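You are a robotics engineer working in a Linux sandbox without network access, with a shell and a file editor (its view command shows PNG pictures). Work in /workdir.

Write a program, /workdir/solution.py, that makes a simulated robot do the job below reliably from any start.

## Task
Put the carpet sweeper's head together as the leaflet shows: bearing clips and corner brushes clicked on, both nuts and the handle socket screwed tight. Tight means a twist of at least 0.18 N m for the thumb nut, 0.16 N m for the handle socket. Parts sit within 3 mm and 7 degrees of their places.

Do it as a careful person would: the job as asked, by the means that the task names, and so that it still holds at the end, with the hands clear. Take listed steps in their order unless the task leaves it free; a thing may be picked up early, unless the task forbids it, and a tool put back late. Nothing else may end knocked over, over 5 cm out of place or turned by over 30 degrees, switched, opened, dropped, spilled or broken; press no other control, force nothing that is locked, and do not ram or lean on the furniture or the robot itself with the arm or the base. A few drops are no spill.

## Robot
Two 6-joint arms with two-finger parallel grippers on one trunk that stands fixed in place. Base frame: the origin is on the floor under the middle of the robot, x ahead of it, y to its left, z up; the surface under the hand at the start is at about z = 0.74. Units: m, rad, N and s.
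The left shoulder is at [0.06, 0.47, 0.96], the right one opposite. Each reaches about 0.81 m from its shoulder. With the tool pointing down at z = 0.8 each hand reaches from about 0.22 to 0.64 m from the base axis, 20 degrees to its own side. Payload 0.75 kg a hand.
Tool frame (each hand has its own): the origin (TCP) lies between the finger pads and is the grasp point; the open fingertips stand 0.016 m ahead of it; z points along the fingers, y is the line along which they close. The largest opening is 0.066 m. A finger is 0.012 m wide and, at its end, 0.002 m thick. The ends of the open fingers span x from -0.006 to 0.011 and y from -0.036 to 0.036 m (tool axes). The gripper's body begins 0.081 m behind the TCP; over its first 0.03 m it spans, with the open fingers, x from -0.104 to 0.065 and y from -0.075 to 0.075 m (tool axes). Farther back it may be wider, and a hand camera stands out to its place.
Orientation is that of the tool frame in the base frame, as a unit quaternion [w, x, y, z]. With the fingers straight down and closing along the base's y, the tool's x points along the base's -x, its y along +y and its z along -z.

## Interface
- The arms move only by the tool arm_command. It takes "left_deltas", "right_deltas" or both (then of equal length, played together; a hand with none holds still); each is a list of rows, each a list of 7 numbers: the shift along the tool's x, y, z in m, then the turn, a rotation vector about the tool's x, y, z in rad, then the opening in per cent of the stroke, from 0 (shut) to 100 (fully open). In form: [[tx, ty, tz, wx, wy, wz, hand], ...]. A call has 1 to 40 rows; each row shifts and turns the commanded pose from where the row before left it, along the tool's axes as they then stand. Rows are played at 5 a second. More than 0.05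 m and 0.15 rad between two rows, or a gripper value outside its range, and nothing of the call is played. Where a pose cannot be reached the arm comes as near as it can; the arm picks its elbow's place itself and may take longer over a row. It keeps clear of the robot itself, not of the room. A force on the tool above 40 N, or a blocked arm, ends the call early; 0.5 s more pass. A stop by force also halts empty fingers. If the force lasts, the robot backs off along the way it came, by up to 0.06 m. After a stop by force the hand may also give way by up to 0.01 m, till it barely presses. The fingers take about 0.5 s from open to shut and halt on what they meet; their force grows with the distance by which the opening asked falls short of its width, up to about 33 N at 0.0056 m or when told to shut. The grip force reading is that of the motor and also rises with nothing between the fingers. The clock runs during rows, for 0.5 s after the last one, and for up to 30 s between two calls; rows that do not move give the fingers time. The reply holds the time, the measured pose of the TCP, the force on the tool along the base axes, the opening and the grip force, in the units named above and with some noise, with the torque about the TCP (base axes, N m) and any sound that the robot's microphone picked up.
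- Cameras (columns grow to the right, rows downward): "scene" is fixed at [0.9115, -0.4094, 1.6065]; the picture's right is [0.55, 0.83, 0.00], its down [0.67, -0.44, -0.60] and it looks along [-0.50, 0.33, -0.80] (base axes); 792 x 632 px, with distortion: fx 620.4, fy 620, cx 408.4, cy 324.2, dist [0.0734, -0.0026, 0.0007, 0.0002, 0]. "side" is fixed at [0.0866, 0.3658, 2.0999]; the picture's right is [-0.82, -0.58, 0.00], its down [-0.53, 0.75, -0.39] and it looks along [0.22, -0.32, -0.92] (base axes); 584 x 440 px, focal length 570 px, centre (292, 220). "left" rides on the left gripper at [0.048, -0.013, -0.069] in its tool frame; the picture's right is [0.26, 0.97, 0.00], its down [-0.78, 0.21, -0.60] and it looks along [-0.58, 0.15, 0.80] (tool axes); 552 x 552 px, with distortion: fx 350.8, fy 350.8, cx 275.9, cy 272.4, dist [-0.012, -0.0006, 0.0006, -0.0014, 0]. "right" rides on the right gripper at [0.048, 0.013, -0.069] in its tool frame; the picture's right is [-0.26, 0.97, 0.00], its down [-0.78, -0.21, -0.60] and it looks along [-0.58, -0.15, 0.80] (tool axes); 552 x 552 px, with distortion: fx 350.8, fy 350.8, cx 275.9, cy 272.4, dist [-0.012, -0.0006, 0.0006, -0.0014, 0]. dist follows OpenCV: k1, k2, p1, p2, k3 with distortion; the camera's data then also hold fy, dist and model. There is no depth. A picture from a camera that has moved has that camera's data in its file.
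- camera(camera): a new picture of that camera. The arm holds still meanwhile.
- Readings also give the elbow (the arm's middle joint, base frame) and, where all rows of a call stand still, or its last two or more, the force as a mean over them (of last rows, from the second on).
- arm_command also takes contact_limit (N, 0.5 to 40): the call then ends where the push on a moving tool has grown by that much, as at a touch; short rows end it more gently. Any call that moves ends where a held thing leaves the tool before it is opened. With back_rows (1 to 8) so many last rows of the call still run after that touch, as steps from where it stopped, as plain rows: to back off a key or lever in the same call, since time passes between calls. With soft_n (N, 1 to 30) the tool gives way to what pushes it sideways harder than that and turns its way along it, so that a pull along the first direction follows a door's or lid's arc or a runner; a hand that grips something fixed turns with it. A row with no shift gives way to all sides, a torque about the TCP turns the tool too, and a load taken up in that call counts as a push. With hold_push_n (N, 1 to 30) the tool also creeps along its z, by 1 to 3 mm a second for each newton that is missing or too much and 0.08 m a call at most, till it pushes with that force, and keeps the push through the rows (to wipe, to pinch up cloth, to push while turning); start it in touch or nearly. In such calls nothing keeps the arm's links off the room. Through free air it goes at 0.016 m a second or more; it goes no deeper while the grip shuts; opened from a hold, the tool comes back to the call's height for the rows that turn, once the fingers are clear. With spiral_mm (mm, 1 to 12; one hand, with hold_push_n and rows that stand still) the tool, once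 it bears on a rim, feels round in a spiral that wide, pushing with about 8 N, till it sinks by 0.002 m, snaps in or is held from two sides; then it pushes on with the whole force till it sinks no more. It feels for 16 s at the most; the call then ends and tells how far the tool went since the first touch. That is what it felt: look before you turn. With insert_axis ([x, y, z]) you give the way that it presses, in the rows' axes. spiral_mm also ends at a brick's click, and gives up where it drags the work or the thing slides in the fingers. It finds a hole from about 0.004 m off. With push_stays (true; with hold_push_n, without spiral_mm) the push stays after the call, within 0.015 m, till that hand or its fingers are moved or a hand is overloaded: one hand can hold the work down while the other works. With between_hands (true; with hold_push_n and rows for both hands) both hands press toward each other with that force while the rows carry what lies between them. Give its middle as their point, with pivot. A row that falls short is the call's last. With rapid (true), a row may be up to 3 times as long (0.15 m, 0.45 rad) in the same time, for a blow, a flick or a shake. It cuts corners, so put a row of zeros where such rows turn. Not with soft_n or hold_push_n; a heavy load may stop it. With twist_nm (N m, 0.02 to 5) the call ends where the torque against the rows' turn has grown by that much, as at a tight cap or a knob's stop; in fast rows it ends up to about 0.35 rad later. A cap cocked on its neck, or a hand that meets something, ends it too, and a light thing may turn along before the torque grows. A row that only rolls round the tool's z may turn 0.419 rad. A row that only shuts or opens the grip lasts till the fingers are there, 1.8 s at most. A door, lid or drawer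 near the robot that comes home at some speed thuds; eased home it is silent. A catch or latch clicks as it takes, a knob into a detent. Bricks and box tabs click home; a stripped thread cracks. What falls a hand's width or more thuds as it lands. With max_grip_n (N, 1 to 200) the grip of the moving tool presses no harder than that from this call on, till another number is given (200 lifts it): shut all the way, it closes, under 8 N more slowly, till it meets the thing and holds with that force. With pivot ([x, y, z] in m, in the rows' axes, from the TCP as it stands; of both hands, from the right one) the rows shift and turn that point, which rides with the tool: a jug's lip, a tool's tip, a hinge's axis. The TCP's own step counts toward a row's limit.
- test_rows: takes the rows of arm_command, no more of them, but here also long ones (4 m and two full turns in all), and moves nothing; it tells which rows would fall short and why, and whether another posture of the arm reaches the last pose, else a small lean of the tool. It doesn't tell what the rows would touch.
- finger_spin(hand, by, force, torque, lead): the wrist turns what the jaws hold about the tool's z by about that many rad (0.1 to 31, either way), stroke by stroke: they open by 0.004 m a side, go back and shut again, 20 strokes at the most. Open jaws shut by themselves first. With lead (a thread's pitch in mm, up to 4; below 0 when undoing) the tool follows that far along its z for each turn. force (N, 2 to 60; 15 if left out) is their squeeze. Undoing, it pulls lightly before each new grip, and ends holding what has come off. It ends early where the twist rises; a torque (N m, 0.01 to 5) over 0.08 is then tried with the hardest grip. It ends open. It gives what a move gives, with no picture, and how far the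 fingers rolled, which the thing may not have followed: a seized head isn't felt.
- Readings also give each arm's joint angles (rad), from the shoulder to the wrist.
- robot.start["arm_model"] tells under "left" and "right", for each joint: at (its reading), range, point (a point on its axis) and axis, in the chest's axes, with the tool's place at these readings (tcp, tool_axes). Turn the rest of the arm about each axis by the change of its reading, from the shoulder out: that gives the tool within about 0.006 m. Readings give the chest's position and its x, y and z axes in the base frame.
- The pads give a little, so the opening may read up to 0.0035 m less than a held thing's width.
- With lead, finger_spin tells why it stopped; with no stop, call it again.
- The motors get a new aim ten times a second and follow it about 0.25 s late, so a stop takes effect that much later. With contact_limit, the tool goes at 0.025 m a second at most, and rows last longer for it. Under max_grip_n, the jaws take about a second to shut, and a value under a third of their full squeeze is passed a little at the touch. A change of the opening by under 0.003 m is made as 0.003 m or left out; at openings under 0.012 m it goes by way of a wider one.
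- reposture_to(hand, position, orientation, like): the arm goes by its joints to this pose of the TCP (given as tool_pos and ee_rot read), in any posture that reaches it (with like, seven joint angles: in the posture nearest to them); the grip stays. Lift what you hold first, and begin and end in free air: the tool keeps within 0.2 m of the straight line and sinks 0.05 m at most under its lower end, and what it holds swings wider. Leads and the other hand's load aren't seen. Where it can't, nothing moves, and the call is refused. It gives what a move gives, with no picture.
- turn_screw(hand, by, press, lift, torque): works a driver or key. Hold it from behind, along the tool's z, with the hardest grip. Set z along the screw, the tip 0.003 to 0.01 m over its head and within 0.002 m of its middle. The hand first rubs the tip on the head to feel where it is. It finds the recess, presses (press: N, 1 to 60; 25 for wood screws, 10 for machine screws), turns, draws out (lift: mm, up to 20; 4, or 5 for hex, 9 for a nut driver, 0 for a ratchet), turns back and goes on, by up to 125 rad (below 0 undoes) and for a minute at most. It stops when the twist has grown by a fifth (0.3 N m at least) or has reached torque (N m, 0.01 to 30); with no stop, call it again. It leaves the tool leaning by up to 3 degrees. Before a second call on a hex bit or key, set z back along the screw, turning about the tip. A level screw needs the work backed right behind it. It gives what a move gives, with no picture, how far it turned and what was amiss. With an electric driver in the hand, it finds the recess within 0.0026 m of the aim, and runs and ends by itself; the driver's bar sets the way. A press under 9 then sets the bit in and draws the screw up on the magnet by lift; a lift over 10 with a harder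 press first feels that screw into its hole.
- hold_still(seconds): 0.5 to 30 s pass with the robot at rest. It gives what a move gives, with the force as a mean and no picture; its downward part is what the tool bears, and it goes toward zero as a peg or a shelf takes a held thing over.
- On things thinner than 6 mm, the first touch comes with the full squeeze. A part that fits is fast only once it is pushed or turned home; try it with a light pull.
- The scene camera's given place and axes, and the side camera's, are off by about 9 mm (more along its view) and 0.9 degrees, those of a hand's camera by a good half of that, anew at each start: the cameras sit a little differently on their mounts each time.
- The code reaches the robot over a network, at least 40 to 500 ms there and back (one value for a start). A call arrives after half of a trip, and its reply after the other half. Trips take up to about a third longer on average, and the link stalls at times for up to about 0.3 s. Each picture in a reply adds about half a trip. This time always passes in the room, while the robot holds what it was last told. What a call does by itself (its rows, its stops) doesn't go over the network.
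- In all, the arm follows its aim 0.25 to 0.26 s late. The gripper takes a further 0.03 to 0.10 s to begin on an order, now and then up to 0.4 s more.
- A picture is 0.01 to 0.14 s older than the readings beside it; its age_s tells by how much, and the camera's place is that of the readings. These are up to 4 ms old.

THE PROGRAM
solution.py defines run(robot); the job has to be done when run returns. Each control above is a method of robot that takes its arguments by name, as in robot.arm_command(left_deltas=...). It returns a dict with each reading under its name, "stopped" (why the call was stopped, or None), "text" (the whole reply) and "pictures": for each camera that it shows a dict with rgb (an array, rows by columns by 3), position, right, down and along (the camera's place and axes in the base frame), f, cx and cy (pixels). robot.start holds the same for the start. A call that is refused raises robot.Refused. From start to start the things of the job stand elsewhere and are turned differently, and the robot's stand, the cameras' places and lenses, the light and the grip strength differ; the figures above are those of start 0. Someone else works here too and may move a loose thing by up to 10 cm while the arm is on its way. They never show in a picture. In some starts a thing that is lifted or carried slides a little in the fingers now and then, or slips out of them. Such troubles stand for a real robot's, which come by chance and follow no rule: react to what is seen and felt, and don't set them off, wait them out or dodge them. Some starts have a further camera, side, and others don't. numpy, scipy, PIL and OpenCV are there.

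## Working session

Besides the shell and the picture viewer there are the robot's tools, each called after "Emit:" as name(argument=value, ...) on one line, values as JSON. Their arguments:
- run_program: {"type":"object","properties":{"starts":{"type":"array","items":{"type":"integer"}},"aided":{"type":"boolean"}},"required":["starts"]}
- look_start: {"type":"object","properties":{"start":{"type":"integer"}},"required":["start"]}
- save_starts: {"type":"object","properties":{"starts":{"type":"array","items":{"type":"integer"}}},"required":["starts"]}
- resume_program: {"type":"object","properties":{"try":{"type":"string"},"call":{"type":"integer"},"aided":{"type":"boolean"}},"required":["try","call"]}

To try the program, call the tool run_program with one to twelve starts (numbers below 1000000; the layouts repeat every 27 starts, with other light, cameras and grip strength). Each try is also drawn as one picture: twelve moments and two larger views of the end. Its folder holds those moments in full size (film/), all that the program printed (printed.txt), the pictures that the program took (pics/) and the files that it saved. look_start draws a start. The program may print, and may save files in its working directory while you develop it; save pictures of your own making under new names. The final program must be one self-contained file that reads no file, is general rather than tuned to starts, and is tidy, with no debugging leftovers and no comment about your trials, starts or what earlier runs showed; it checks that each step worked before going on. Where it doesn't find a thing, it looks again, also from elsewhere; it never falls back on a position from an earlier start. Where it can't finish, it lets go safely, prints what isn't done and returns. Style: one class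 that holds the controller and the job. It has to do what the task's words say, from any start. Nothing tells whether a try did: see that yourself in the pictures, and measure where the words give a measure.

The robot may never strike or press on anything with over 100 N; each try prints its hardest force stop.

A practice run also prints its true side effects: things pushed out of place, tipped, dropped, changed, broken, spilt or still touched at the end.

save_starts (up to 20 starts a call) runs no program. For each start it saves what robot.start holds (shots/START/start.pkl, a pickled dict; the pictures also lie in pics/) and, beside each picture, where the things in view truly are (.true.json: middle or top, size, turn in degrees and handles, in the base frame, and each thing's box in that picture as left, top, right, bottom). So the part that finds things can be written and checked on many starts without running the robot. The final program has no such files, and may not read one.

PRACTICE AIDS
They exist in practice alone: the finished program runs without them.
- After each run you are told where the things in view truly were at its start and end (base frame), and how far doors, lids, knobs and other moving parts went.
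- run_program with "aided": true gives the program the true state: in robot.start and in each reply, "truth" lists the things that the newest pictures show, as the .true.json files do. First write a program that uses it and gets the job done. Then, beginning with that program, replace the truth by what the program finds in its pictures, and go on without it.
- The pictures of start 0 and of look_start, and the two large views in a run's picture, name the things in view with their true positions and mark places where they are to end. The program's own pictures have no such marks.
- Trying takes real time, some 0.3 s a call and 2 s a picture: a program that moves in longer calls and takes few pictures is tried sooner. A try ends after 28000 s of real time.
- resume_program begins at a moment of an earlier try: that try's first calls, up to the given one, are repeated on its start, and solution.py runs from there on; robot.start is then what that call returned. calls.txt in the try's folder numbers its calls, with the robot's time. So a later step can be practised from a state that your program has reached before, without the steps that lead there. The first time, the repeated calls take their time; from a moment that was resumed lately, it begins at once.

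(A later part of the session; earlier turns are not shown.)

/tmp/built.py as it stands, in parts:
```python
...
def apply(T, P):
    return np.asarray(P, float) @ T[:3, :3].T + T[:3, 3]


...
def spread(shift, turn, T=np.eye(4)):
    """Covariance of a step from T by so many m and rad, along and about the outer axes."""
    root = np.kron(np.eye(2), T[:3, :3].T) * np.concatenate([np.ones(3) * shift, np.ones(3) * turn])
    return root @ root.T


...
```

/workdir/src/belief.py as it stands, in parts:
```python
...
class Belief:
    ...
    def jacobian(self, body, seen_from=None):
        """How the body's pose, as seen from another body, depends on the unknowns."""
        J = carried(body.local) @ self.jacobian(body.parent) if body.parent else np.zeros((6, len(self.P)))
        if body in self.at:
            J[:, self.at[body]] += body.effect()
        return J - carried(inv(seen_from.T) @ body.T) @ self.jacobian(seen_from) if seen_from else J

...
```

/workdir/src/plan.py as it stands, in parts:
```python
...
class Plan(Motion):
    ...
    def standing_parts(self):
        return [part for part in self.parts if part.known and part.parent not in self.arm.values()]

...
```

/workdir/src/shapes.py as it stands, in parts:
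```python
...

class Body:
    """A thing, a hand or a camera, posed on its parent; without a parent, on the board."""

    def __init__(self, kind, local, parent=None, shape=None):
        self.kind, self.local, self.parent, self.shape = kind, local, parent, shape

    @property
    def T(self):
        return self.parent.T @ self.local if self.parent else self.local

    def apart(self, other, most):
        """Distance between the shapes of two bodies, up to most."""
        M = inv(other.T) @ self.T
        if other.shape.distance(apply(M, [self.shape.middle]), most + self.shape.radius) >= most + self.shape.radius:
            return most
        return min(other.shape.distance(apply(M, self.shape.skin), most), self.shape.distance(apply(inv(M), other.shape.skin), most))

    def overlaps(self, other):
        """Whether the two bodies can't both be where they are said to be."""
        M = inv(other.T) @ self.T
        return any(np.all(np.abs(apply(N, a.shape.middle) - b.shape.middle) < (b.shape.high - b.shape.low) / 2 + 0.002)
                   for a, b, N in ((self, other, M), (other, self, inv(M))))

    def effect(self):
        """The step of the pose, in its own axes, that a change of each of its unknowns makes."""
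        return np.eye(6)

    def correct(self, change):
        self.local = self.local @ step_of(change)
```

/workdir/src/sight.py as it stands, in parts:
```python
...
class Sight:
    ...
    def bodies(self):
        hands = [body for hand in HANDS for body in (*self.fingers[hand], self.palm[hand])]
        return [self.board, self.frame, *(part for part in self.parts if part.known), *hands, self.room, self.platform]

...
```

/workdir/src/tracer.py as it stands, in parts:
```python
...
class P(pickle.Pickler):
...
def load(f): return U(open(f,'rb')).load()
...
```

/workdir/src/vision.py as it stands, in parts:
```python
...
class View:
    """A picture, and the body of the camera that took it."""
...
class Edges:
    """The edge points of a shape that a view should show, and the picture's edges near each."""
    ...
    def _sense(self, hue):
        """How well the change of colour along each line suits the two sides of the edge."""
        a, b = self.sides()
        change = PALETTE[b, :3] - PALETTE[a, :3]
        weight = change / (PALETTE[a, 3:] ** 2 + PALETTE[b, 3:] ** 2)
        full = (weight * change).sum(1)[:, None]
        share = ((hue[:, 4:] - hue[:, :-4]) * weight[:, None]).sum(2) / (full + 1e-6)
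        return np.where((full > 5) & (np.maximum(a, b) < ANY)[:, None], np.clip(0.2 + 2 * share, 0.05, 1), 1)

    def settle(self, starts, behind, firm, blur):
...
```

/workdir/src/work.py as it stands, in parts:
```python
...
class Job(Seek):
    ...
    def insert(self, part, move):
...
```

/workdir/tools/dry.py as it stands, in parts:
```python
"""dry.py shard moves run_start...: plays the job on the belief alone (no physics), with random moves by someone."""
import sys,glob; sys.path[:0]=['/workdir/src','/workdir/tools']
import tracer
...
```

```bash
cd /workdir; cat src/motion.py src/plan.py
```

```text
import collections
import contextlib
from sight import *

OPEN, WOUND = 0.066, -2.65
COMPLIANCE = np.array([3.5, 3.55, 2, 9, 6, 9]) / 1000
Move = collections.namedtuple('Move', 'hand grip width goal seat')


class Trouble(Exception):
    """A step didn't go as planned."""


def lag(hand, q, way):
    """How far ahead of its reading each soft joint has to be aimed while it turns the given way."""
    load = loads(hand, q)
    friction = np.array([2, 8, 5.5, 2, 2, 2.8]) + np.abs(load) * [0, 1.9, 0, 5, 7, 0]
    return (way * friction - load * [0, 3.55, 2, 9, 6, 0]) / 1000


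def between(A, B, share):
    return pose(A[:3, 3] + share * (B[:3, 3] - A[:3, 3]), A[:3, :3] @ rot(share * gap(A, B)[3:]))


def raised(T, height):
    return pose([0, 0, height]) @ T


def eased(count):
    """Shares of a way, row by row, that begin and end gently."""
    speed = np.minimum(np.minimum(np.arange(1, count + 1) / 2, (np.arange(count, 0, -1) / 3.5) ** 1.5), 1)
    return np.cumsum(speed) / speed.sum()


class Motion(Sight):
    def __init__(self, robot):
        super().__init__(robot)
        self.aim, self.goal, self.way, self.trim = {}, {}, {}, {}
        self.tied, self.halt = False, None
        self.opening = {hand: self.reply[hand + '_width'] for hand in HANDS}

    def anchor(self, hand):
        """Gives the arm an aim that is known exactly, and at which it stays where it is."""
        q = self.arm[hand].q
        aim = q + lag(hand, q, 0)
        T = fk(hand, aim)
        turn = np.roll(Rotation.from_matrix(T[:3, :3]).as_quat(), 1)
        self.take(self.robot.reposture_to(hand=hand, position=T[:3, 3].tolist(), orientation=turn.tolist()))
        self.aim[hand], self.goal[hand], self.way[hand], self.trim[hand] = aim, q, np.zeros(6), np.zeros(6)

    def send(self, aims, **options):
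        """Plays rows of joint aims, split up where they are too long. True if nothing stopped them."""
        steps, last = [], {hand: self.aim[hand] for hand in aims}
        for row in zip(*aims.values()):
            row = dict(zip(aims, row))
            sizes = [np.linalg.norm(gap(fk(hand, last[hand]), fk(hand, row[hand])).reshape(2, 3), axis=1) for hand in aims]
            rolls = all(np.array_equal(row[hand][:5], last[hand][:5]) for hand in aims)
            count = int(np.max(np.array(sizes) / [0.047, 0.41 if rolls else 0.14])) + 1
            steps += [{hand: last[hand] + (row[hand] - last[hand]) * (i + 1) / count for hand in aims} for i in range(count)]
            last = row
        for first in range(0, len(steps), 40):
            rows = {hand + '_deltas': [] for hand in aims}
            for step in steps[first:first + 40]:
                for hand, q in step.items():
                    row = gap(fk(hand, self.aim[hand]), fk(hand, q)).round(12).tolist()
                    rows[hand + '_deltas'].append(row + [min(100.0, 100 * self.opening[hand] / OPEN)])
                    self.aim[hand] = q
            reply = self.take(self.robot.arm_command(**rows, **options))
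            if reply['stopped'] or 'now the measured' in reply['text']:
                self.halt = reply['stopped'] or 'an arm fell short'
                for hand in aims:
                    self.anchor(hand)
                return False
        return True

    def standing(self, hand):
        """The joint readings, but for the small wobble of the tool about its point."""
        q, T = self.arm[hand].q, self.measured(hand)
        play = lag(hand, q, 1) - lag(hand, q, 0)
        wobble = np.linalg.pinv(np.linalg.inv(jacobian(hand, q))[:, 3:] / play[:, None]) @ ((q - self.goal[hand]) / play)
        return ik(hand, pose(T[:3, 3], rot(-wobble) @ T[:3, :3]))

    def drive(self, paths, learn=0.6, push=0.0, **options):
        """Takes the joints' readings along paths, aiming ahead by what they lag, and by a downward push in N."""
        aims = {}
        for hand, path in paths.items():
            q, aims[hand] = self.standing(hand), []
            for goal, force in zip(path, np.broadcast_to(push, len(path))):
                self.trim[hand] *= math.exp(-np.linalg.norm(goal - q) / 0.3)
                self.way[hand] += (np.sign(goal - q) - self.way[hand]) * (1 - np.exp(-np.abs(goal - q) / 0.001))
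                aims[hand].append(goal + lag(hand, goal, self.way[hand]) + self.trim[hand] - force * COMPLIANCE * jacobian(hand, goal)[2])
                q = self.goal[hand] = goal
        if not self.send(aims, **options):
            return False
        for hand, path in paths.items():
            self.trim[hand] += learn * np.clip(path[-1] - self.standing(hand), -0.01, 0.01)
        return True

    def angles(self, hand, T):
        q = self.arm[hand].angles(T)
        if not reaches(hand, fk(hand, q), -0.003):
            raise Trouble(f'the {hand} arm does not reach')
        return q

    def line(self, hand, T, step=0.02):
        """Joint path along a straight line to T."""
        start, end = fk(hand, self.standing(hand)), fk(hand, self.angles(hand, T))
        size = np.linalg.norm(gap(start, end).reshape(2, 3), axis=1) / [step, 6 * step]
        count = int(size.max() + min(2.5, 1.5 * size.max())) + 1
        return [ik(hand, between(start, end, share)) for share in eased(count)]

    def go(self, paths, **options):
        """Drives along paths that ought to be free."""
        if not self.drive(paths, **options):
            raise Trouble(self.halt)

    def shift(self, hand, T, step=0.02, **options):
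        self.go({hand: self.line(hand, T, step)}, **options)

    def grip(self, hand, opening, **options):
        """Opens or shuts the fingers, and gives their width."""
        if abs(opening - self.opening[hand]) > 0.001:
            self.opening[hand] = opening
            self.send({hand: [self.aim[hand]]}, **options)
        return self.reply[hand + '_width']

    def roll(self, hand, angle, step=0.4, **options):
        """Turns the last joint alone to an angle. True if nothing stopped it."""
        self.goal[hand] = np.append(self.goal[hand][:5], angle)
        angles = np.linspace(self.aim[hand][5], angle, int(abs(angle - self.aim[hand][5]) / step) + 2)[1:]
        return self.send({hand: [np.append(self.aim[hand][:5], turned) for turned in angles]}, **options)

    def load(self, hand):
        return next((part for part in self.parts if part.parent is self.arm[hand]), None)

    def clearance(self, hand, T, opening, obstacles, most=0.02, load=None):
        """How near to the obstacles the hand and its load would be at T; without an opening, all but the fingers."""
        moving = [Body('', T @ pose([0, side * opening / 2, 0]), shape=SHAPES[side]) for side in BOTH if opening is not None]
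        moving += [Body('', T @ body.local, shape=body.shape) for body in (self.palm[hand], load) if body]
        return min(a.apart(b, most) for a in moving for b in obstacles)

    def around(self, hand):
        """All that the hand could run into."""
        return [body for body in self.bodies() if body.parent is not self.arm[hand]]

    def fixed(self):
        """All that doesn't move with the hands."""
        return [body for body in self.bodies() if body.parent not in self.arm.values()]

    def width(self, hand):
        return max(self.opening[hand], self.reply[hand + '_width'])

    def above(self, hand, T, least=0.0):
        """The lowest pose over T at which the hand and its load are clear of everything."""
        for height in np.arange(least, 0.12, 0.005):
            if self.clearance(hand, raised(T, height), self.width(hand), self.fixed(), 0.01, self.load(hand)) >= 0.01:
                return raised(T, height)
        return raised(T, 0.05)

    def rise(self, hand, least=0.02, step=0.012):
        T = self.above(hand, self.arm[hand].T, least)
        while not reaches(hand, fk(hand, self.arm[hand].angles(T)), -0.003) and T[2, 3] > self.arm[hand].T[2, 3]:
            T = raised(T, -0.005)
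        self.shift(hand, T, step, learn=0)

    def route(self, hand, goal):
        """A joint path to the goal that goes up, across and down, as low as is safe."""
        arm, start, load = self.arm[hand], self.standing(hand), self.load(hand)
        obstacles, mat = self.around(hand), inv(self.base.T)[2, 3]

        def over(q, height, inward):
            T = fk(hand, q)
            T = raised(T, max(0, mat + height - T[2, 3]))
            T[:2, 3] += inward * (SHOULDER[hand][:2] * [6, 0.55] - T[:2, 3])
            wrist = T[:3, 3] - HAND * T[:3, 2] - SHOULDER[hand]
            T[:2, 3] -= unit(wrist[:2]) * max(0, math.hypot(*wrist[:2]) - math.sqrt(max(0.595 ** 2 - wrist[2] ** 2, 0)))
            return ik(hand, T)

        def room(q):
            return self.clearance(hand, self.base.T @ fk(hand, arm.bent(q)), self.width(hand), obstacles, load=load)

        near = min(room(start), room(goal), 0.02) - 0.003
        for spare, inward, height in itertools.product((0.02, 0.004), (0, 0.3, 0.8), (0, 0.08, 0.11, 0.14, 0.18, 0.23, 0.29)):
            corners = start, over(start, height, 0), over(start, height, inward), over(goal, height, inward), over(goal, height, 0), goal
            if np.isnan(corners).any():
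                continue
            path = np.vstack([np.linspace(a, b, int(np.abs(b - a).max() / 0.03) + 2)[1:] for a, b in zip(corners, corners[1:])])
            path = np.vstack([start, path])
            poses = [fk(hand, q) for q in path]
            sizes = np.array([np.linalg.norm(gap(a, b).reshape(2, 3), axis=1) for a, b in zip(poses, poses[1:])])
            time = np.concatenate([[0], np.cumsum((sizes / [0.036, 0.125]).max(1) + 1e-6)])
            path = np.column_stack([np.interp(eased(int(time[-1]) + 3) * time[-1], time, joint) for joint in path.T])
            ends = np.array([min(math.dist(fk(hand, q)[:2, 3], T[:2, 3]) for T in (poses[0], poses[-1])) for q in path])
            if all(room(path[i]) >= min(near + 0.5 * ends[i], spare) for i in self.rng.permutation(len(path))):
                return path
        raise Trouble(f'no free way for the {hand} arm')

    def travel(self, hand, goal):
        """Moves through free air to joint readings, with the other arm out of the way."""
        other = HANDS[hand == 'right']
        if abs(self.measured(other)[1, 3] - fk(hand, goal)[1, 3]) < 0.4 and not self.tied:
            self.park(other)
        self.go({hand: self.route(hand, goal)})
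        self.anchor(hand)

    def park(self, hand):
        side = 1 if hand == 'left' else -1
        goal = ik(hand, pose([0.36, side * 0.47, 0.99], ry(np.pi)))
        if np.abs(goal - self.arm[hand].q).max() > 0.1:
            self.go({hand: self.route(hand, goal)})

    def viewpoint(self, hand, point, distance, along):
        """Joint readings from which the hand's camera sees a point from about this far along this line, after their cost."""
        count, arm = 3000, self.arm[hand]
        line = unit(along + self.rng.normal(size=(count, 3)) * self.rng.choice([0.03, 0.15, 0.4], (count, 1)))
        far = distance * np.exp(np.abs(self.rng.normal(size=count)) * self.rng.choice([-0.08, 0.15, 0.4], count))
        across = unit(np.cross(line, self.rng.normal(size=(count, 3))))
        T = np.tile(np.eye(4), (count, 1, 1))
        T[:, :3, :3], T[:, :3, 3] = np.stack([across, np.cross(line, across), line], -1) @ rx(-0.2), point - line * far[:, None]
        T = T @ inv(self.lens[hand].local)
        read = inv(self.base.T) @ T
        cost = 6 * (1 - line @ along) + 3 * np.log(far / distance) ** 2 + 0.2 * (1 + T[:, 2, 2])
        cost += 0.06 * np.linalg.norm(ik(hand, read) - arm.q, axis=1)
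        cost[~reaches(hand, read, 0.014) | (T[:, 2, 2] > -0.35) | ((read[:, 0, 3] < 0.26) & (read[:, 2, 3] < 0.93))] = np.inf
        for i in np.argsort(cost)[:300]:
            if cost[i] < np.inf and self.clearance(hand, T[i], OPEN, self.fixed(), 0.03) >= 0.03:
                return cost[i], hand, arm.angles(T[i])
        return np.inf, hand, None
from motion import *


class Plan(Motion):
    def free_places(self, part):
        """Poses in which the part can be put down, and their costs: the more room around it, the better."""
        kind, others = KINDS[part.kind], [body for body in (self.board, self.frame, *self.standing_parts()) if body is not part]
        if not kind.stands:
            free = [T for T in kind.cradles if not any(Body('', T, shape=part.shape).overlaps(other) for other in others[2:])]
            return np.array(free).reshape(-1, 4, 4), np.zeros(len(free))
        others += [Body('brush', T, shape=SHAPES['brush']) for T in KINDS['brush'].seats]
        cell, size, eye = 0.004, (120, 250), np.array([0, 0, 10.0])
        corner = self.board.shape.middle[:2] - np.multiply(size, cell / 2)
        grid = (np.indices(size).transpose(1, 2, 0) + 0.5) * cell + corner
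        rays = np.insert(grid.reshape(-1, 2), 2, -eye[2], axis=1)
        depth = np.min([body.shape.cast(apply(inv(body.T), eye), rays @ body.T[:3, :3], -0.001)[0] for body in (*others, self.room, self.platform)], axis=0)
        inside = np.min([0.18, 0.44] - np.abs(grid - self.board.shape.middle[:2]), axis=-1)
        free = ((1 - depth.reshape(size)) * eye[2] < 0.003) & (inside > 0.015 - 0.3 * part.shape.radius)
        room = (cv2.distanceTransform(free.astype(np.uint8), cv2.DIST_L2, 5) - 0.5) * cell
        spots, shape = grid[::2, ::2][(np.minimum(room, inside - 0.013) > 0.012)[::2, ::2]], part.shape
        body = np.stack(np.meshgrid(*(np.linspace(a, b, int((b - a) / 0.012) + 2) for a, b in zip(shape.low, shape.high))), -1).reshape(-1, 3)
        places, gaps = [], []
        for rest, period in kind.rests[:kind.stands]:
            yaws = range(0, max(period, 1), 15)
            count = min(600, 600000 // (len(yaws) * len(kind.turns) * len(kind.grips)))
            for yaw in yaws:
                T = shape.resting(rz(math.radians(yaw)) @ rest, np.zeros(3))
                cells = ((np.unique(apply(T, body)[:, :2].round(4), axis=0) + spots[:, None] - corner) // cell).astype(int)
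                left = room[cells[..., 0].clip(0, size[0] - 1), cells[..., 1].clip(0, size[1] - 1)].min(1)
                for i in self.rng.permutation(np.flatnonzero(left > 0.006))[:count]:
                    places.append(pose([*spots[i], 0]) @ T)
                    gaps.append(left[i])
        return np.array(places).reshape(-1, 4, 4), 0.6 * np.maximum(1 - np.array(gaps) / 0.035, 0)

    def standing_parts(self):
        return [part for part in self.parts if part.known and part.parent not in self.arm.values()]

    def loose(self):
        """The parts that lie about and could as well lie elsewhere."""
        return [part for part in self.standing_parts() if not part.done and not part.threaded]

    def obstructed(self, part, seat):
        """Whether a loose part lies where this one has to come down onto its seat."""
        ways = [Body('', raised(self.frame.T @ seat, height), shape=part.shape) for height in (0, 0.012, 0.024)]
        return any(body.apart(other, 0.007) < 0.007 for other in self.loose() if other is not part for body in ways)

    def strain(self, hand, T, base):
        """A cost for each tool pose, while the base stands at this pose: upright, near and level is best."""
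        cost = 1.5 * (1 + T[..., 2, 2]) + 2 * np.abs(T[..., 2, 1])
        T = inv(base) @ T
        palm = T[..., :3, 3] - 0.1 * T[..., :3, 2]
        good = (cost < 1.2) & (np.abs(T[..., 2, 1]) < 0.3) & (T[..., 0, 3] > 0.222) & ((palm[..., 0] > 0.255) | (palm[..., 2] > 0.93))
        good[good] = reaches(hand, T[good], 0.012)
        return np.where(good, cost + 12 * np.maximum(stretch(hand, T) - 0.555, 0) + 40 * np.maximum(0.26 - T[..., 0, 3], 0), np.inf)

    def cramped(self, points, base, margin=0.0):
        """Whether points of the board are close to the robot or to the wall, while the base stands at this pose."""
        points = apply(inv(base), points)
        return (points[..., 0] < 0.265 + margin) | (apply(inv(self.room.T) @ self.base.T, points)[..., 1] < margin - 0.585)

    def table(self, part, places, base):
        """The cost of each grip of each hand on the part at each of the places, in each of its equal turns."""
        kind = KINDS[part.kind]
        held = kind.turns[:, None] @ kind.grips
        tips = np.array([[x, y, z, 1] for x, z in ((0.0086, 0.016), (-0.0014, 0.015), (0.068, -0.062), (-0.09, -0.085)) for y in (0,)]).T
        costs = np.empty((len(places), len(HANDS), *held.shape[:2]), np.float32)
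        for first in range(0, len(places), 100):
            T = places[first:first + 100, None, None] @ held
            floor = (places[first:first + 100, 2, :3] @ part.shape.corners.T).min(1) + places[first:first + 100, 2, 3]
            clear = (T[..., 2, :] @ tips - [0, 0, 0.012, 0.012]).min(-1) > floor[:, None, None] + 0.0007
            for i, hand in enumerate(HANDS):
                costs[first:first + 100, i] = np.where(clear, self.strain(hand, T, base) + kind.costs / 2, np.inf)
        return costs

    def gape(self, hand, T, width, obstacles, most=0.008):
        """How far the fingers may open at T around a thing so wide; None if the hand has no room there."""
        if self.clearance(hand, T, None, obstacles, 0.008) >= 0.008:
            for margin in (most, 0.005, 0.003):
                opening = min(width + 2 * min(margin, most), OPEN)
                if all(self.clearance(hand, raised(T, h), opening, obstacles, 0.002) > margin / 16 for h in (0, 0.012)):
                    return opening

    def plan(self, part, seat, later=None, shunned=()):
        """The first move of the cheapest way to bring a part to its seat, by putting it down and taking it anew.

        None if there is no way. With later, a pose of the base, the move ends on the mat, far from the shunned poses,
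        and the rest is reckoned from there.
        """
        kind, obstacles = KINDS[part.kind], [body for body in self.fixed() if body is not part]
        if later is None and self.obstructed(part, seat):
            return None
        places, fees = self.free_places(part)
        if part.kind in ('nut', 'socket'):
            shunned = [*shunned, KINDS['brush'].seats[0]]
        for T in shunned:
            fees += 12 * np.exp(-np.linalg.norm(places[:, :2, 3] - T[:2, 3], axis=1) / (part.shape.radius + 0.02))
        fees += 3 * self.cramped(places[:, :3, 3], self.base.T if later is None else later, 0.01)
        places, fees = np.vstack([[part.T, self.frame.T @ seat], places]), np.concatenate([[np.inf, 0], fees + 1])
        costs = self.table(part, places, self.base.T)
        upright = -(places[1] @ kind.grips)[:, 2, 2] > math.cos(kind.lean + 0.05)
        costs[1, ..., ~upright] = np.inf
        onward = costs if later is None else self.table(part, places, later)
        onward[1, ..., ~upright] = np.inf
        least, least_onward, checked = costs.min(2), onward.min(2), set()

        def step(table, values, here):
            """For each hand and grip the best place to go to, and the cost from each of the places here on."""
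            total = table + (values + fees)[:, None, None]
            return total.argmin(0), (table[here] + total.min(0)).reshape(len(table[here]), -1)

        def feasible(place, side, grip):
            turn = costs[place, side, :, grip].argmin()
            if (place, side, turn, grip) not in checked:
                if not self.gape(HANDS[side], places[place] @ kind.turns[turn] @ kind.grips[grip], kind.widths[grip], obstacles):
                    costs[place, side, turn, grip] = np.inf
                    least[place, side, grip] = costs[place, side, :, grip].min()
                    if later is None:
                        least_onward[place, side, grip] = least[place, side, grip]
                    return False
                checked.add((place, side, turn, grip))
            return True

        for _ in range(600):
            values, stages = np.where(np.arange(len(places)) == 1, 0, np.inf), []
            for _ in range(3):
                stages.append(step(least_onward, values, slice(None)))
                values = np.minimum(values, stages[-1][1].min(1))
            if later is not None:
                values = np.where(np.arange(len(places)) == 1, np.inf, np.minimum(values, 20))
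            moves, place = [], 0
            for goals, totals in [step(least, values, slice(1))] + stages[::-1] * (later is None):
                if place != 1 and np.isfinite(totals[place].min()):
                    side, grip = divmod(totals[place].argmin(), len(kind.grips))
                    moves.append((place, side, grip, goals[side, grip]))
                    place = goals[side, grip]
            if not moves:
                return None
            if all(feasible(end, side, grip) for start, side, grip, goal in moves for end in (start, goal)):
                start, side, grip, goal = moves[0]
                first, second = (kind.turns[costs[end, side, :, grip].argmin()] for end in (start, goal))
                return Move(HANDS[side], first @ kind.grips[grip], kind.widths[grip], places[goal] @ second @ inv(first),
                            seat @ second @ inv(first) if goal == 1 else None)
```

```bash
cd /workdir; cat tools/pickstat.py | head -40; cat src/tracer.py; ls runs/038_start110 | head; sed -n 1,6p runs/038_start110/calls.txt | cut -c1-300; ls runs/038_start110/pics | head -5; ls runs/038_start110/pics | wc -l; du -sh runs; df -h /workdir | tail -1
```

```text
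import sys,re,glob; sys.path.insert(0,'/workdir/src')
from tracer import *
def replay(run,n):
    job,hand,pic,truth=load(f'{run}/snap/{n}.pkl')
    job.picture=lambda h: View(pic['pictures'][h],job.lens[h])
    return job,hand,job.see(hand),truth
if __name__=='__main__':
  for run in sorted(glob.glob('/workdir/runs/037_*'))[int(sys.argv[1])::2]:
    L=open(run+'/trace.txt').read().split('\n'); want=False
    for l in L:
        w=l.split()
        if len(w)>2 and w[2]=='pick': want=True
        elif want and len(w)>2 and w[2]=='see':
            want=False; job,hand,view,_=replay(run,int(w[0])); p=job.focus; t=time.process_time()
            s=Search(view,[b for b in job.bodies() if b is not p],len(sys.argv)>2)
            g,T=s.grade(p.kind,p.T); pa=s.paint(p.kind,p.T,np.zeros((1,2)))[0]; t1=time.process_time()-t
            f=s.find(p.kind,lambda P:np.linalg.norm((P-p.T[:3,3])[...,:2],axis=-1)<p.shape.radius+.025,1,3)
            b=f[0] if f else (0,p.T)
            print(run[-3:],w[0],p.kind,'placed',int(view.placed),'sup %.2f paint %.2f grade %.2f best %.2f'%(p.support or 0,pa,g,b[0]),'d %.0f'%(1e3*math.dist(b[1][:3,3],p.T[:3,3])),'ang %.0f'%np.degrees(np.arccos(np.clip(b[1][:3,2]@p.T[:3,2],-1,1))),'cpu %.1f %.1f'%(t1,time.process_time()-t),flush=True)
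"""Development only: traces the job, saves snapshots and checkpoints."""
import pickle, os, time, traceback, io, functools
from work import *
np.set_printoptions(precision=1,suppress=True,linewidth=200)
NAMES={id(s):k for k,s in SHAPES.items()}
class P(pickle.Pickler):
    def persistent_id(s,o):
        if isinstance(o,Shape): return ('s',NAMES[id(o)])
        if isinstance(o,Link): return ('r',0)
class U(pickle.Unpickler):
    def find_class(s,m,n):
        return super().find_class(m,n)
    def persistent_load(s,p): return SHAPES[p[1]] if p[0]=='s' else None
def dump(o,f): P(open(f,'wb')).dump(o)
def load(f): return U(open(f,'rb')).load()
G=dict(n=0,t=0,depth=0,out=None,snap=True,truth={},job=None)
def say(*a):
    if G['out']: print(f"{G['n']:4d} {G['t']:5.0f} "+' '*G['depth'],*a,file=G['out'],flush=True)
STD=('stops so far','time','left_','right_','chest','left joints','right joints')
class Link:
    def __init__(s,robot): s.robot=robot; s.start=robot.start; s.Refused=robot.Refused
    def __getattr__(s,name):
        def call(**kw):
            if time.time()>G.get('end',1e99): raise KeyboardInterrupt('real time')
            r=getattr(s.robot,name)(**kw); G['n']+=1; G['t']=r.get('time',G['t'])
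            G['truth']=r.pop('truth',None) or G['truth']
            if name=='camera': G['pic']=r
            else:
                r.pop('pictures',None)
                if G['job'] and name=='arm_command' and not r['stopped']: pickle.dump([(h,G['job'].aim[h].copy(),{k[len(h)+1:]:v for k,v in r.items() if k.startswith(h)}) for h in HANDS if h+'_deltas' in kw],open('mech.pkl','ab'))
                ex=[l for l in r['text'].split('\n') if not l.startswith(STD)]
                if ex: say('!!',name,' | '.join(ex)[:420].replace('; the commanded pose is now the measured one',''),*[(r[h+'_moment'],r[h+'_width']) for h in HANDS if h+'_deltas' in kw and 'twist_nm' in kw])
                if name=='finger_spin': say('spin',{k:kw[k] for k in kw if k!='hand'},*[np.array(r[kw['hand']+k]).round(n).tolist() for k,n in (('_tool_pos',4),('_force',0),('_moment',2),('_width',4),('_joint angles',2))],r['stopped'])
            return r
        return call
def mm(T): return (T[:3,3]*1e3).round(1)
def deg(R): return np.degrees(rotvec(R[:3,:3])).round(1)
def tilt(T): return round(math.degrees(math.acos(min(1,abs(T[2,2])))))
def seat_error(j,p):
    k=KINDS[p.kind]; M=inv(j.frame.T)@p.T
    S=min((S@t for S in k.seats for t in k.turns),key=lambda S:math.dist(S[:3,3],M[:3,3])*50+np.linalg.norm(gap(S,M)[3:]))
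    return f'{(M[:3,3]-S[:3,3])*1e3} {deg(M[:3,:3]@S[:3,:3].T)}'
def brief(a):
    if isinstance(a,Part): return a.kind if not a.known else f'{a.kind}@{mm(a.T).round()}t{tilt(a.T)}'
    if isinstance(a,Move): return f'{a.hand[0]}>{mm(a.goal).round()}'+('SEAT' if a.seat is not None else '')
    if isinstance(a,np.ndarray): return str(mm(a).round() if a.shape==(4,4) else (a*1e3).round())
    if isinstance(a,float): return f'{a:.4f}'
    return '' if callable(a) or isinstance(a,(View,Body)) else str(a)
def traced(name,before=True,after=None):
    f=getattr(Job,name)
    def g(s,*a,**k):
        if before: say(name,*map(brief,a))
        G['depth']+=before; t=time.process_time()
        try: r=f(s,*a,**k)
        except Trouble as e:
            if not getattr(e,'told',0):
                say('TROUBLE',e); e.told=1; G['setbacks']=G.get('setbacks',99)-1
                if G['setbacks']<0: raise KeyboardInterrupt('too many')
            raise
        finally: G['depth']-=before
        if after: after(s,r,time.process_time()-t,*a)
        return r
    setattr(Job,name,g)
def seen(s,v,t,hand):
    p=s.load(hand) or getattr(s,'focus',None); txt=''
    if p is not None and p.known:
        txt=f'{p.kind} s{p.support or 0:.2f} '
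        near=min(math.dist(S[:2,3],p.T[:2,3]) for S in KINDS[p.kind].seats)<.012
        txt+='err '+seat_error(s,p) if near else f'{mm(p.T)} t{tilt(p.T)}'
        if p.parent in s.arm.values(): txt+=f' in hand {mm(p.local)}'
    low=[f'{q.kind}:{q.support:.2f}' for q in s.parts if q.known and q.support is not None and q.support<.45 and q is not p]
    say('see',hand[0],f"b{G.get('board') or 0:.2f} f{G.get('frame') or 0:.2f}",txt,*low)
def aligned(s,r,t,view,body,*a): G[body.kind]=r
def moved(s,r,t,hand,T,*a):
    say('shift',hand[0],'miss',(s.arm[hand].T[:3,3]-T[:3,3])*1e3,'F',np.array(s.reply[hand+'_force']).round(),'w%.1f'%(s.reply[hand+'_width']*1e3),seat_error(s,p) if (p:=s.load(hand)) and min(math.dist(S[:2,3],p.T[:2,3]) for S in KINDS[p.kind].seats)<.012 else '')
def hook():
    for n in ('pick','put','insert','release','clear_way','tidy','install','seek','examine','adopt','screw','thread','withdraw','put_away','touch','fasten','feel','engage'):
        if hasattr(Job,n): traced(n)
    traced('plan',False,lambda s,m,t,p,*a:(say('plan',brief(p),*([brief(m),'lean',tilt(p.T@m.grip),tilt(m.goal@m.grip),'goal tilt',tilt(m.goal)] if m else ['NONE']),'cpu %.1f'%t)))
    traced('see',False,seen); traced('align',False,aligned); traced('shift',False,moved)
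    traced('press',False,lambda s,f,t,h,T,F:say('pressed',h[0],F,'felt %.0f'%f)); traced('stroke',False,lambda s,f,t,p,firm:say('stroke','FIRM'*firm,f,seat_error(s,p),'s%.2f'%(p.support or 0),[(x['centre'],x['yaw']) for x in G['truth'] if 'nut' in x['name']]))
    traced('wrench',False,lambda s,f,t,h,p:say('twist %.2f'%f,s.reply[h+'_width']))
    traced('roll',False,lambda s,f,t,h,a,*r:a>WOUND and say('roll',f,s.reply[h+'_force'],s.reply[h+'_moment'],'q6 %.2f'%s.arm[h].q[5],'w',s.reply[h+'_width'],s.reply[h+'_gripper_force']))
    traced('grip',False,lambda s,w,t,h,o:say('grip',h[0],'%.1f -> %.1f'%(o*1e3,w*1e3)))
    traced('swivel',False,lambda s,r,t,v,p,*a:say('swivel',p.kind,'%.2f'%(p.support or 0),deg(p.local)))
    traced('choose',False,lambda s,c,t,*a:G.update(chosen=c))
    traced('stock',False,lambda s,c,t,v,pool,lost,*a:say('stock cpu %.1f'%t,*[f'{p.kind}{mm(b.T).round()}:{g:.2f}' for p,(g,b) in s.choose(pool,lost).items()]))
    pic=Job.picture
    def picture(s,hand):
        v=pic(s,hand)
        if G['snap'] and G['out']: dump((s,hand,G['pic'],G['truth']),f"snap/{G['n']}.pkl")
        return v
    Job.picture=picture
def dropper(job,kinds):
    travel=Job.travel; dropped=set(); rng=np.random.default_rng(int(os.getcwd().split('start')[-1].split('_')[0]))
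    def t(s,hand,goal):
        p=s.load(hand)
        if p and id(p) not in dropped and p.kind in kinds and G.get('step',0)>=3:
            dropped.add(id(p)); path=s.route(hand,goal); k=int(rng.integers(3,max(4,int(.7*len(path)))))
            s.drive({hand:path[:k]},learn=0); say('DROP',brief(p),k,len(path))
            s.grip(hand,min(OPEN,s.held+.008)); s.robot.hold_still(seconds=.5); s.grip(hand,0)
            raise Trouble('dropped')
        return travel(s,hand,goal)
    Job.travel=t
GROUPS=[(4,5,6),(7,8,9,10),(11,12,13,14),(15,16,17,5),(18,19,20,22),(6,7,11,15)]
def session(robot,resume=None,until=99,extra=None,snap=True,skip=(),minutes=45,setbacks=4,drops=False):
    if drops:
        g=GROUPS[int(os.getcwd().split('start')[-1].split('_')[0])%6]; skip=[i for i in range(4,23) if i not in g]; until=30
    G['end']=time.time()+60*minutes; G['setbacks']=setbacks
    hook(); G['out']=open('trace.txt','w'); G['snap']=snap; os.makedirs('snap',exist_ok=True); link=Link(robot); first=0
    if resume:
        X=int(os.getcwd().split('start')[-1].split('_')[0]); run,step=resume[X] if isinstance(resume,dict) else resume
        job,first,G['n']=load(f'/workdir/runs/{run:03d}_start{X}/snap/step{step}.pkl'); job.robot=link
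    else: job=Job(link)
    G['job']=job
    if drops: dropper(job,list(KINDS))
    for p in job.parts: p.clicks=getattr(p,'clicks',0); p.threaded=getattr(p,'threaded',None)
    try:
        for i,(f,*a) in enumerate(job.steps()):
            if first<=i<until and i+1 not in skip:
                G['step']=i
                if drops:
                    G['setbacks']=setbacks
                    try: ok=job.persist(f,*a)
                    except KeyboardInterrupt as e:
                        if 'real' in str(e): raise
                        ok=False
                    if not ok:
                        say('== FAILED step',i+1); G['setbacks']=setbacks; job.withdraw()
                        job.parts=[p for p in job.parts if p.known]
                        for p in job.parts:
                            if p.kind==a[0] and not p.done and p is job.focus: p.done=True
                else: assert job.persist(f,*a)
                dump((job,i+1,G['n']),f'snap/step{i+1}.pkl'); say('== step',i+1,'call',G['n'])
        if extra: extra(job)
        if until>50: job.finish(); say('== finished')
    except BaseException:
        say(' | '.join(l.strip()[-70:] for l in traceback.format_exc().split('\n') if 'tracer' not in l and '^' not in l and 'f(s,*a' not in l)[-600:])
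calls.txt
film
film.png
mech.pkl
pics
printed.txt
snap
solution.py
trace.txt
1 0.8 s reposture_to
2 1.7 s reposture_to
3 1.9 s camera
4 4.5 s camera
5 10.8 s arm_command
6 13.4 s arm_command
000_left.json
000_left.png
000_right.json
000_right.png
000_scene.json
212
18G	runs
/dev/vda        252G   20G   62G  25% /
```

```bash
cd /workdir; cp -r src old/src_038; cat > /tmp/e1.py <<'E'
import sys; sys.path.insert(0,'/workdir/tools'); from sub import sub
sub('shapes','''class Body:
    """A thing,''','''class Group(Shape):
    """Bodies taken as one shape."""

    def __init__(self, bodies):
        self.members = [(body.T, body.shape) for body in bodies]
        self.point = np.vstack([apply(T, shape.point) for T, shape in self.members])
        self.tangent, *self.faces = np.hstack([np.array([shape.tangent, *shape.faces]) @ T[:3, :3].T for T, shape in self.members])
        self.crease = np.concatenate([shape.crease for _, shape in self.members])

    def cast(self, eye, rays, shrink=0.0):
        depth, colour = np.full(len(rays), np.inf), np.full(len(rays), ANY)
        for T, shape in self.members:
            d, c = shape.cast((eye - T[:3, 3]) @ T[:3, :3], rays @ T[:3, :3], shrink)
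            nearer = d < depth
            depth[nearer], colour[nearer] = d[nearer], c[nearer]
        return depth, colour


class Body:
    """A thing,''')
sub('vision','''        return np.where((full > 5) & (np.maximum(a, b) < ANY)[:, None], np.clip(0.2 + 2 * share, 0.05, 1), 1)
''','''        sense = np.where((full > 5) & (np.maximum(a, b) < ANY)[:, None], np.clip(0.2 + 2 * share, 0.05, 1), 1)
        rim = (np.minimum(a, b) == MAT) & np.isin(np.maximum(a, b), (TABLE, WOOD))
        redness = np.where((a == MAT)[:, None], hue[:, :-4, 0], hue[:, 4:, 0])
        return np.where(rim[:, None], sense * np.clip(1 - redness / 0.06, 0.05, 1), sense)
''')
sub('vision','''        """How well the change of colour along each line suits the two sides of the edge."""''','''        """How well the change of colour along each line suits the two sides of the edge. Only the mat's own rim is green."""''')
E
python /tmp/e1.py; cat > tools/scenestat.py <<'E'
import sys,glob,random; sys.path.insert(0,'/workdir/src')
from tracer import *
random.seed(int(sys.argv[1]))
F=[f for f in glob.glob('/workdir/runs/03[78]_*/snap/[0-9]*.pkl')]; random.shuffle(F)
for f in F[:int(sys.argv[2])]:
    j,hand,pic,truth=load(f); v=View(pic['pictures'][hand],j.lens[hand])
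    if not any(p.known for p in j.parts): continue
    t=time.process_time()
    things=[j.board,j.frame,*j.standing_parts()]; others=[b for b in j.bodies() if b not in things]
    g=Body('',np.eye(4),shape=Group(things)); J=j.belief.jacobian(j.board,v.lens); D=J@j.belief.P@J.T+spread(1.5e-4,.001)
    step,_,s=v.fit(g,others,D); t=time.process_time()-t
    n=Edges(v,g.shape,g.T,others).count
    b=v.fit(j.board,j.bodies()[1:],D)[2]; fr=v.fit(j.frame,[x for x in j.bodies() if x is not j.frame],D)[2]
    print(f[14:17]+'_'+f[23:26]+':'+f.split('/')[-1][:-4],hand[0],'%.2f n%d b%.2f f%.2f cpu %.2f'%(s or 0,n,b or 0,fr or 0,t),flush=True)
E
(python tools/scenestat.py 1 300 > /tmp/s1.txt &  python tools/scenestat.py 2 300 > /tmp/s2.txt; wait); cat /tmp/s1.txt /tmp/s2.txt | sort -k3 -n | awk 'NR<=45 || NR%50==0'
```

```text
037_103:676 r 0.00 n0 b0.00 f0.00 cpu 0.03
037_118:786 r 0.00 n0 b0.00 f0.00 cpu 0.03
037_125:592 l 0.00 n0 b0.00 f0.00 cpu 0.01
037_125:615 r 0.00 n7 b0.81 f0.00 cpu 0.04
037_126:1015 l 0.00 n0 b0.00 f0.00 cpu 0.01
037_126:1259 r 0.00 n7 b0.00 f0.00 cpu 0.01
037_126:1534 l 0.00 n0 b0.00 f0.00 cpu 0.02
037_126:1797 l 0.00 n0 b0.00 f0.00 cpu 0.01
037_126:1805 l 0.00 n0 b0.00 f0.00 cpu 0.01
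037_126:1822 l 0.00 n0 b0.00 f0.00 cpu 0.01
037_126:2075 l 0.00 n0 b0.00 f0.00 cpu 0.01
038_102:1238 l 0.00 n0 b0.00 f0.00 cpu 0.01
038_107:666 l 0.00 n0 b0.00 f0.00 cpu 0.01
038_108:1451 l 0.00 n0 b0.00 f0.00 cpu 0.01
038_108:333 l 0.00 n0 b0.00 f0.00 cpu 0.01
038_109:1294 l 0.00 n0 b0.00 f0.00 cpu 0.01
038_112:388 l 0.00 n0 b0.00 f0.00 cpu 0.01
038_112:767 l 0.00 n0 b0.00 f0.00 cpu 0.01
038_112:775 l 0.00 n0 b0.00 f0.00 cpu 0.01
038_112:891 l 0.00 n0 b0.00 f0.00 cpu 0.01
038_110:223 l 0.17 n466 b0.31 f0.00 cpu 0.07
038_107:655 l 0.34 n37 b0.18 f0.00 cpu 0.02
037_118:408 r 0.40 n174 b0.81 f0.39 cpu 0.07
037_126:663 l 0.43 n12 b0.43 f0.00 cpu 0.06
037_118:730 r 0.48 n306 b0.00 f0.00 cpu 0.03
037_118:730 r 0.48 n306 b0.00 f0.00 cpu 0.05
038_107:503 r 0.51 n378 b0.51 f0.00 cpu 0.03
037_132:475 l 0.52 n225 b0.67 f0.60 cpu 0.09
037_132:622 r 0.52 n393 b0.79 f0.58 cpu 0.11
038_109:415 l 0.55 n394 b0.66 f0.65 cpu 0.04
037_132:532 r 0.56 n383 b0.78 f0.00 cpu 0.04
038_109:1421 l 0.56 n522 b0.78 f0.00 cpu 0.04
038_111:360 r 0.56 n174 b0.60 f0.56 cpu 0.07
038_113:449 l 0.56 n441 b0.66 f0.00 cpu 0.05
037_127:455 l 0.57 n561 b0.78 f0.00 cpu 0.04
037_134:347 r 0.57 n181 b0.73 f0.54 cpu 0.07
038_103:677 r 0.57 n715 b0.60 f0.00 cpu 0.07
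037_103:526 r 0.58 n162 b0.76 f0.43 cpu 0.09
037_126:89 r 0.58 n221 b0.70 f0.62 cpu 0.08
037_132:572 r 0.58 n169 b0.76 f0.61 cpu 0.10
037_134:474 r 0.58 n197 b0.74 f0.52 cpu 0.12
038_102:771 r 0.58 n582 b0.60 f0.00 cpu 0.04
038_103:159 r 0.58 n339 b0.67 f0.00 cpu 0.04
038_103:911 r 0.58 n505 b0.60 f0.56 cpu 0.06
038_113:578 l 0.58 n329 b0.57 f0.00 cpu 0.04
038_113:518 l 0.59 n432 b0.66 f0.00 cpu 0.07
037_103:257 r 0.64 n347 b0.61 f0.00 cpu 0.07
037_112:438 r 0.66 n224 b0.75 f0.67 cpu 0.09
038_103:1354 r 0.67 n554 b0.73 f0.66 cpu 0.08
038_108:838 r 0.68 n477 b0.68 f0.68 cpu 0.07
038_109:878 r 0.69 n394 b0.68 f0.00 cpu 0.04
038_112:103 r 0.70 n303 b0.74 f0.00 cpu 0.06
038_107:809 l 0.71 n384 b0.71 f0.00 cpu 0.03
038_109:1208 r 0.72 n524 b0.73 f0.00 cpu 0.08
037_125:949 r 0.74 n76 b0.76 f0.00 cpu 0.07
038_103:1336 l 0.76 n707 b0.76 f0.00 cpu 0.07
```

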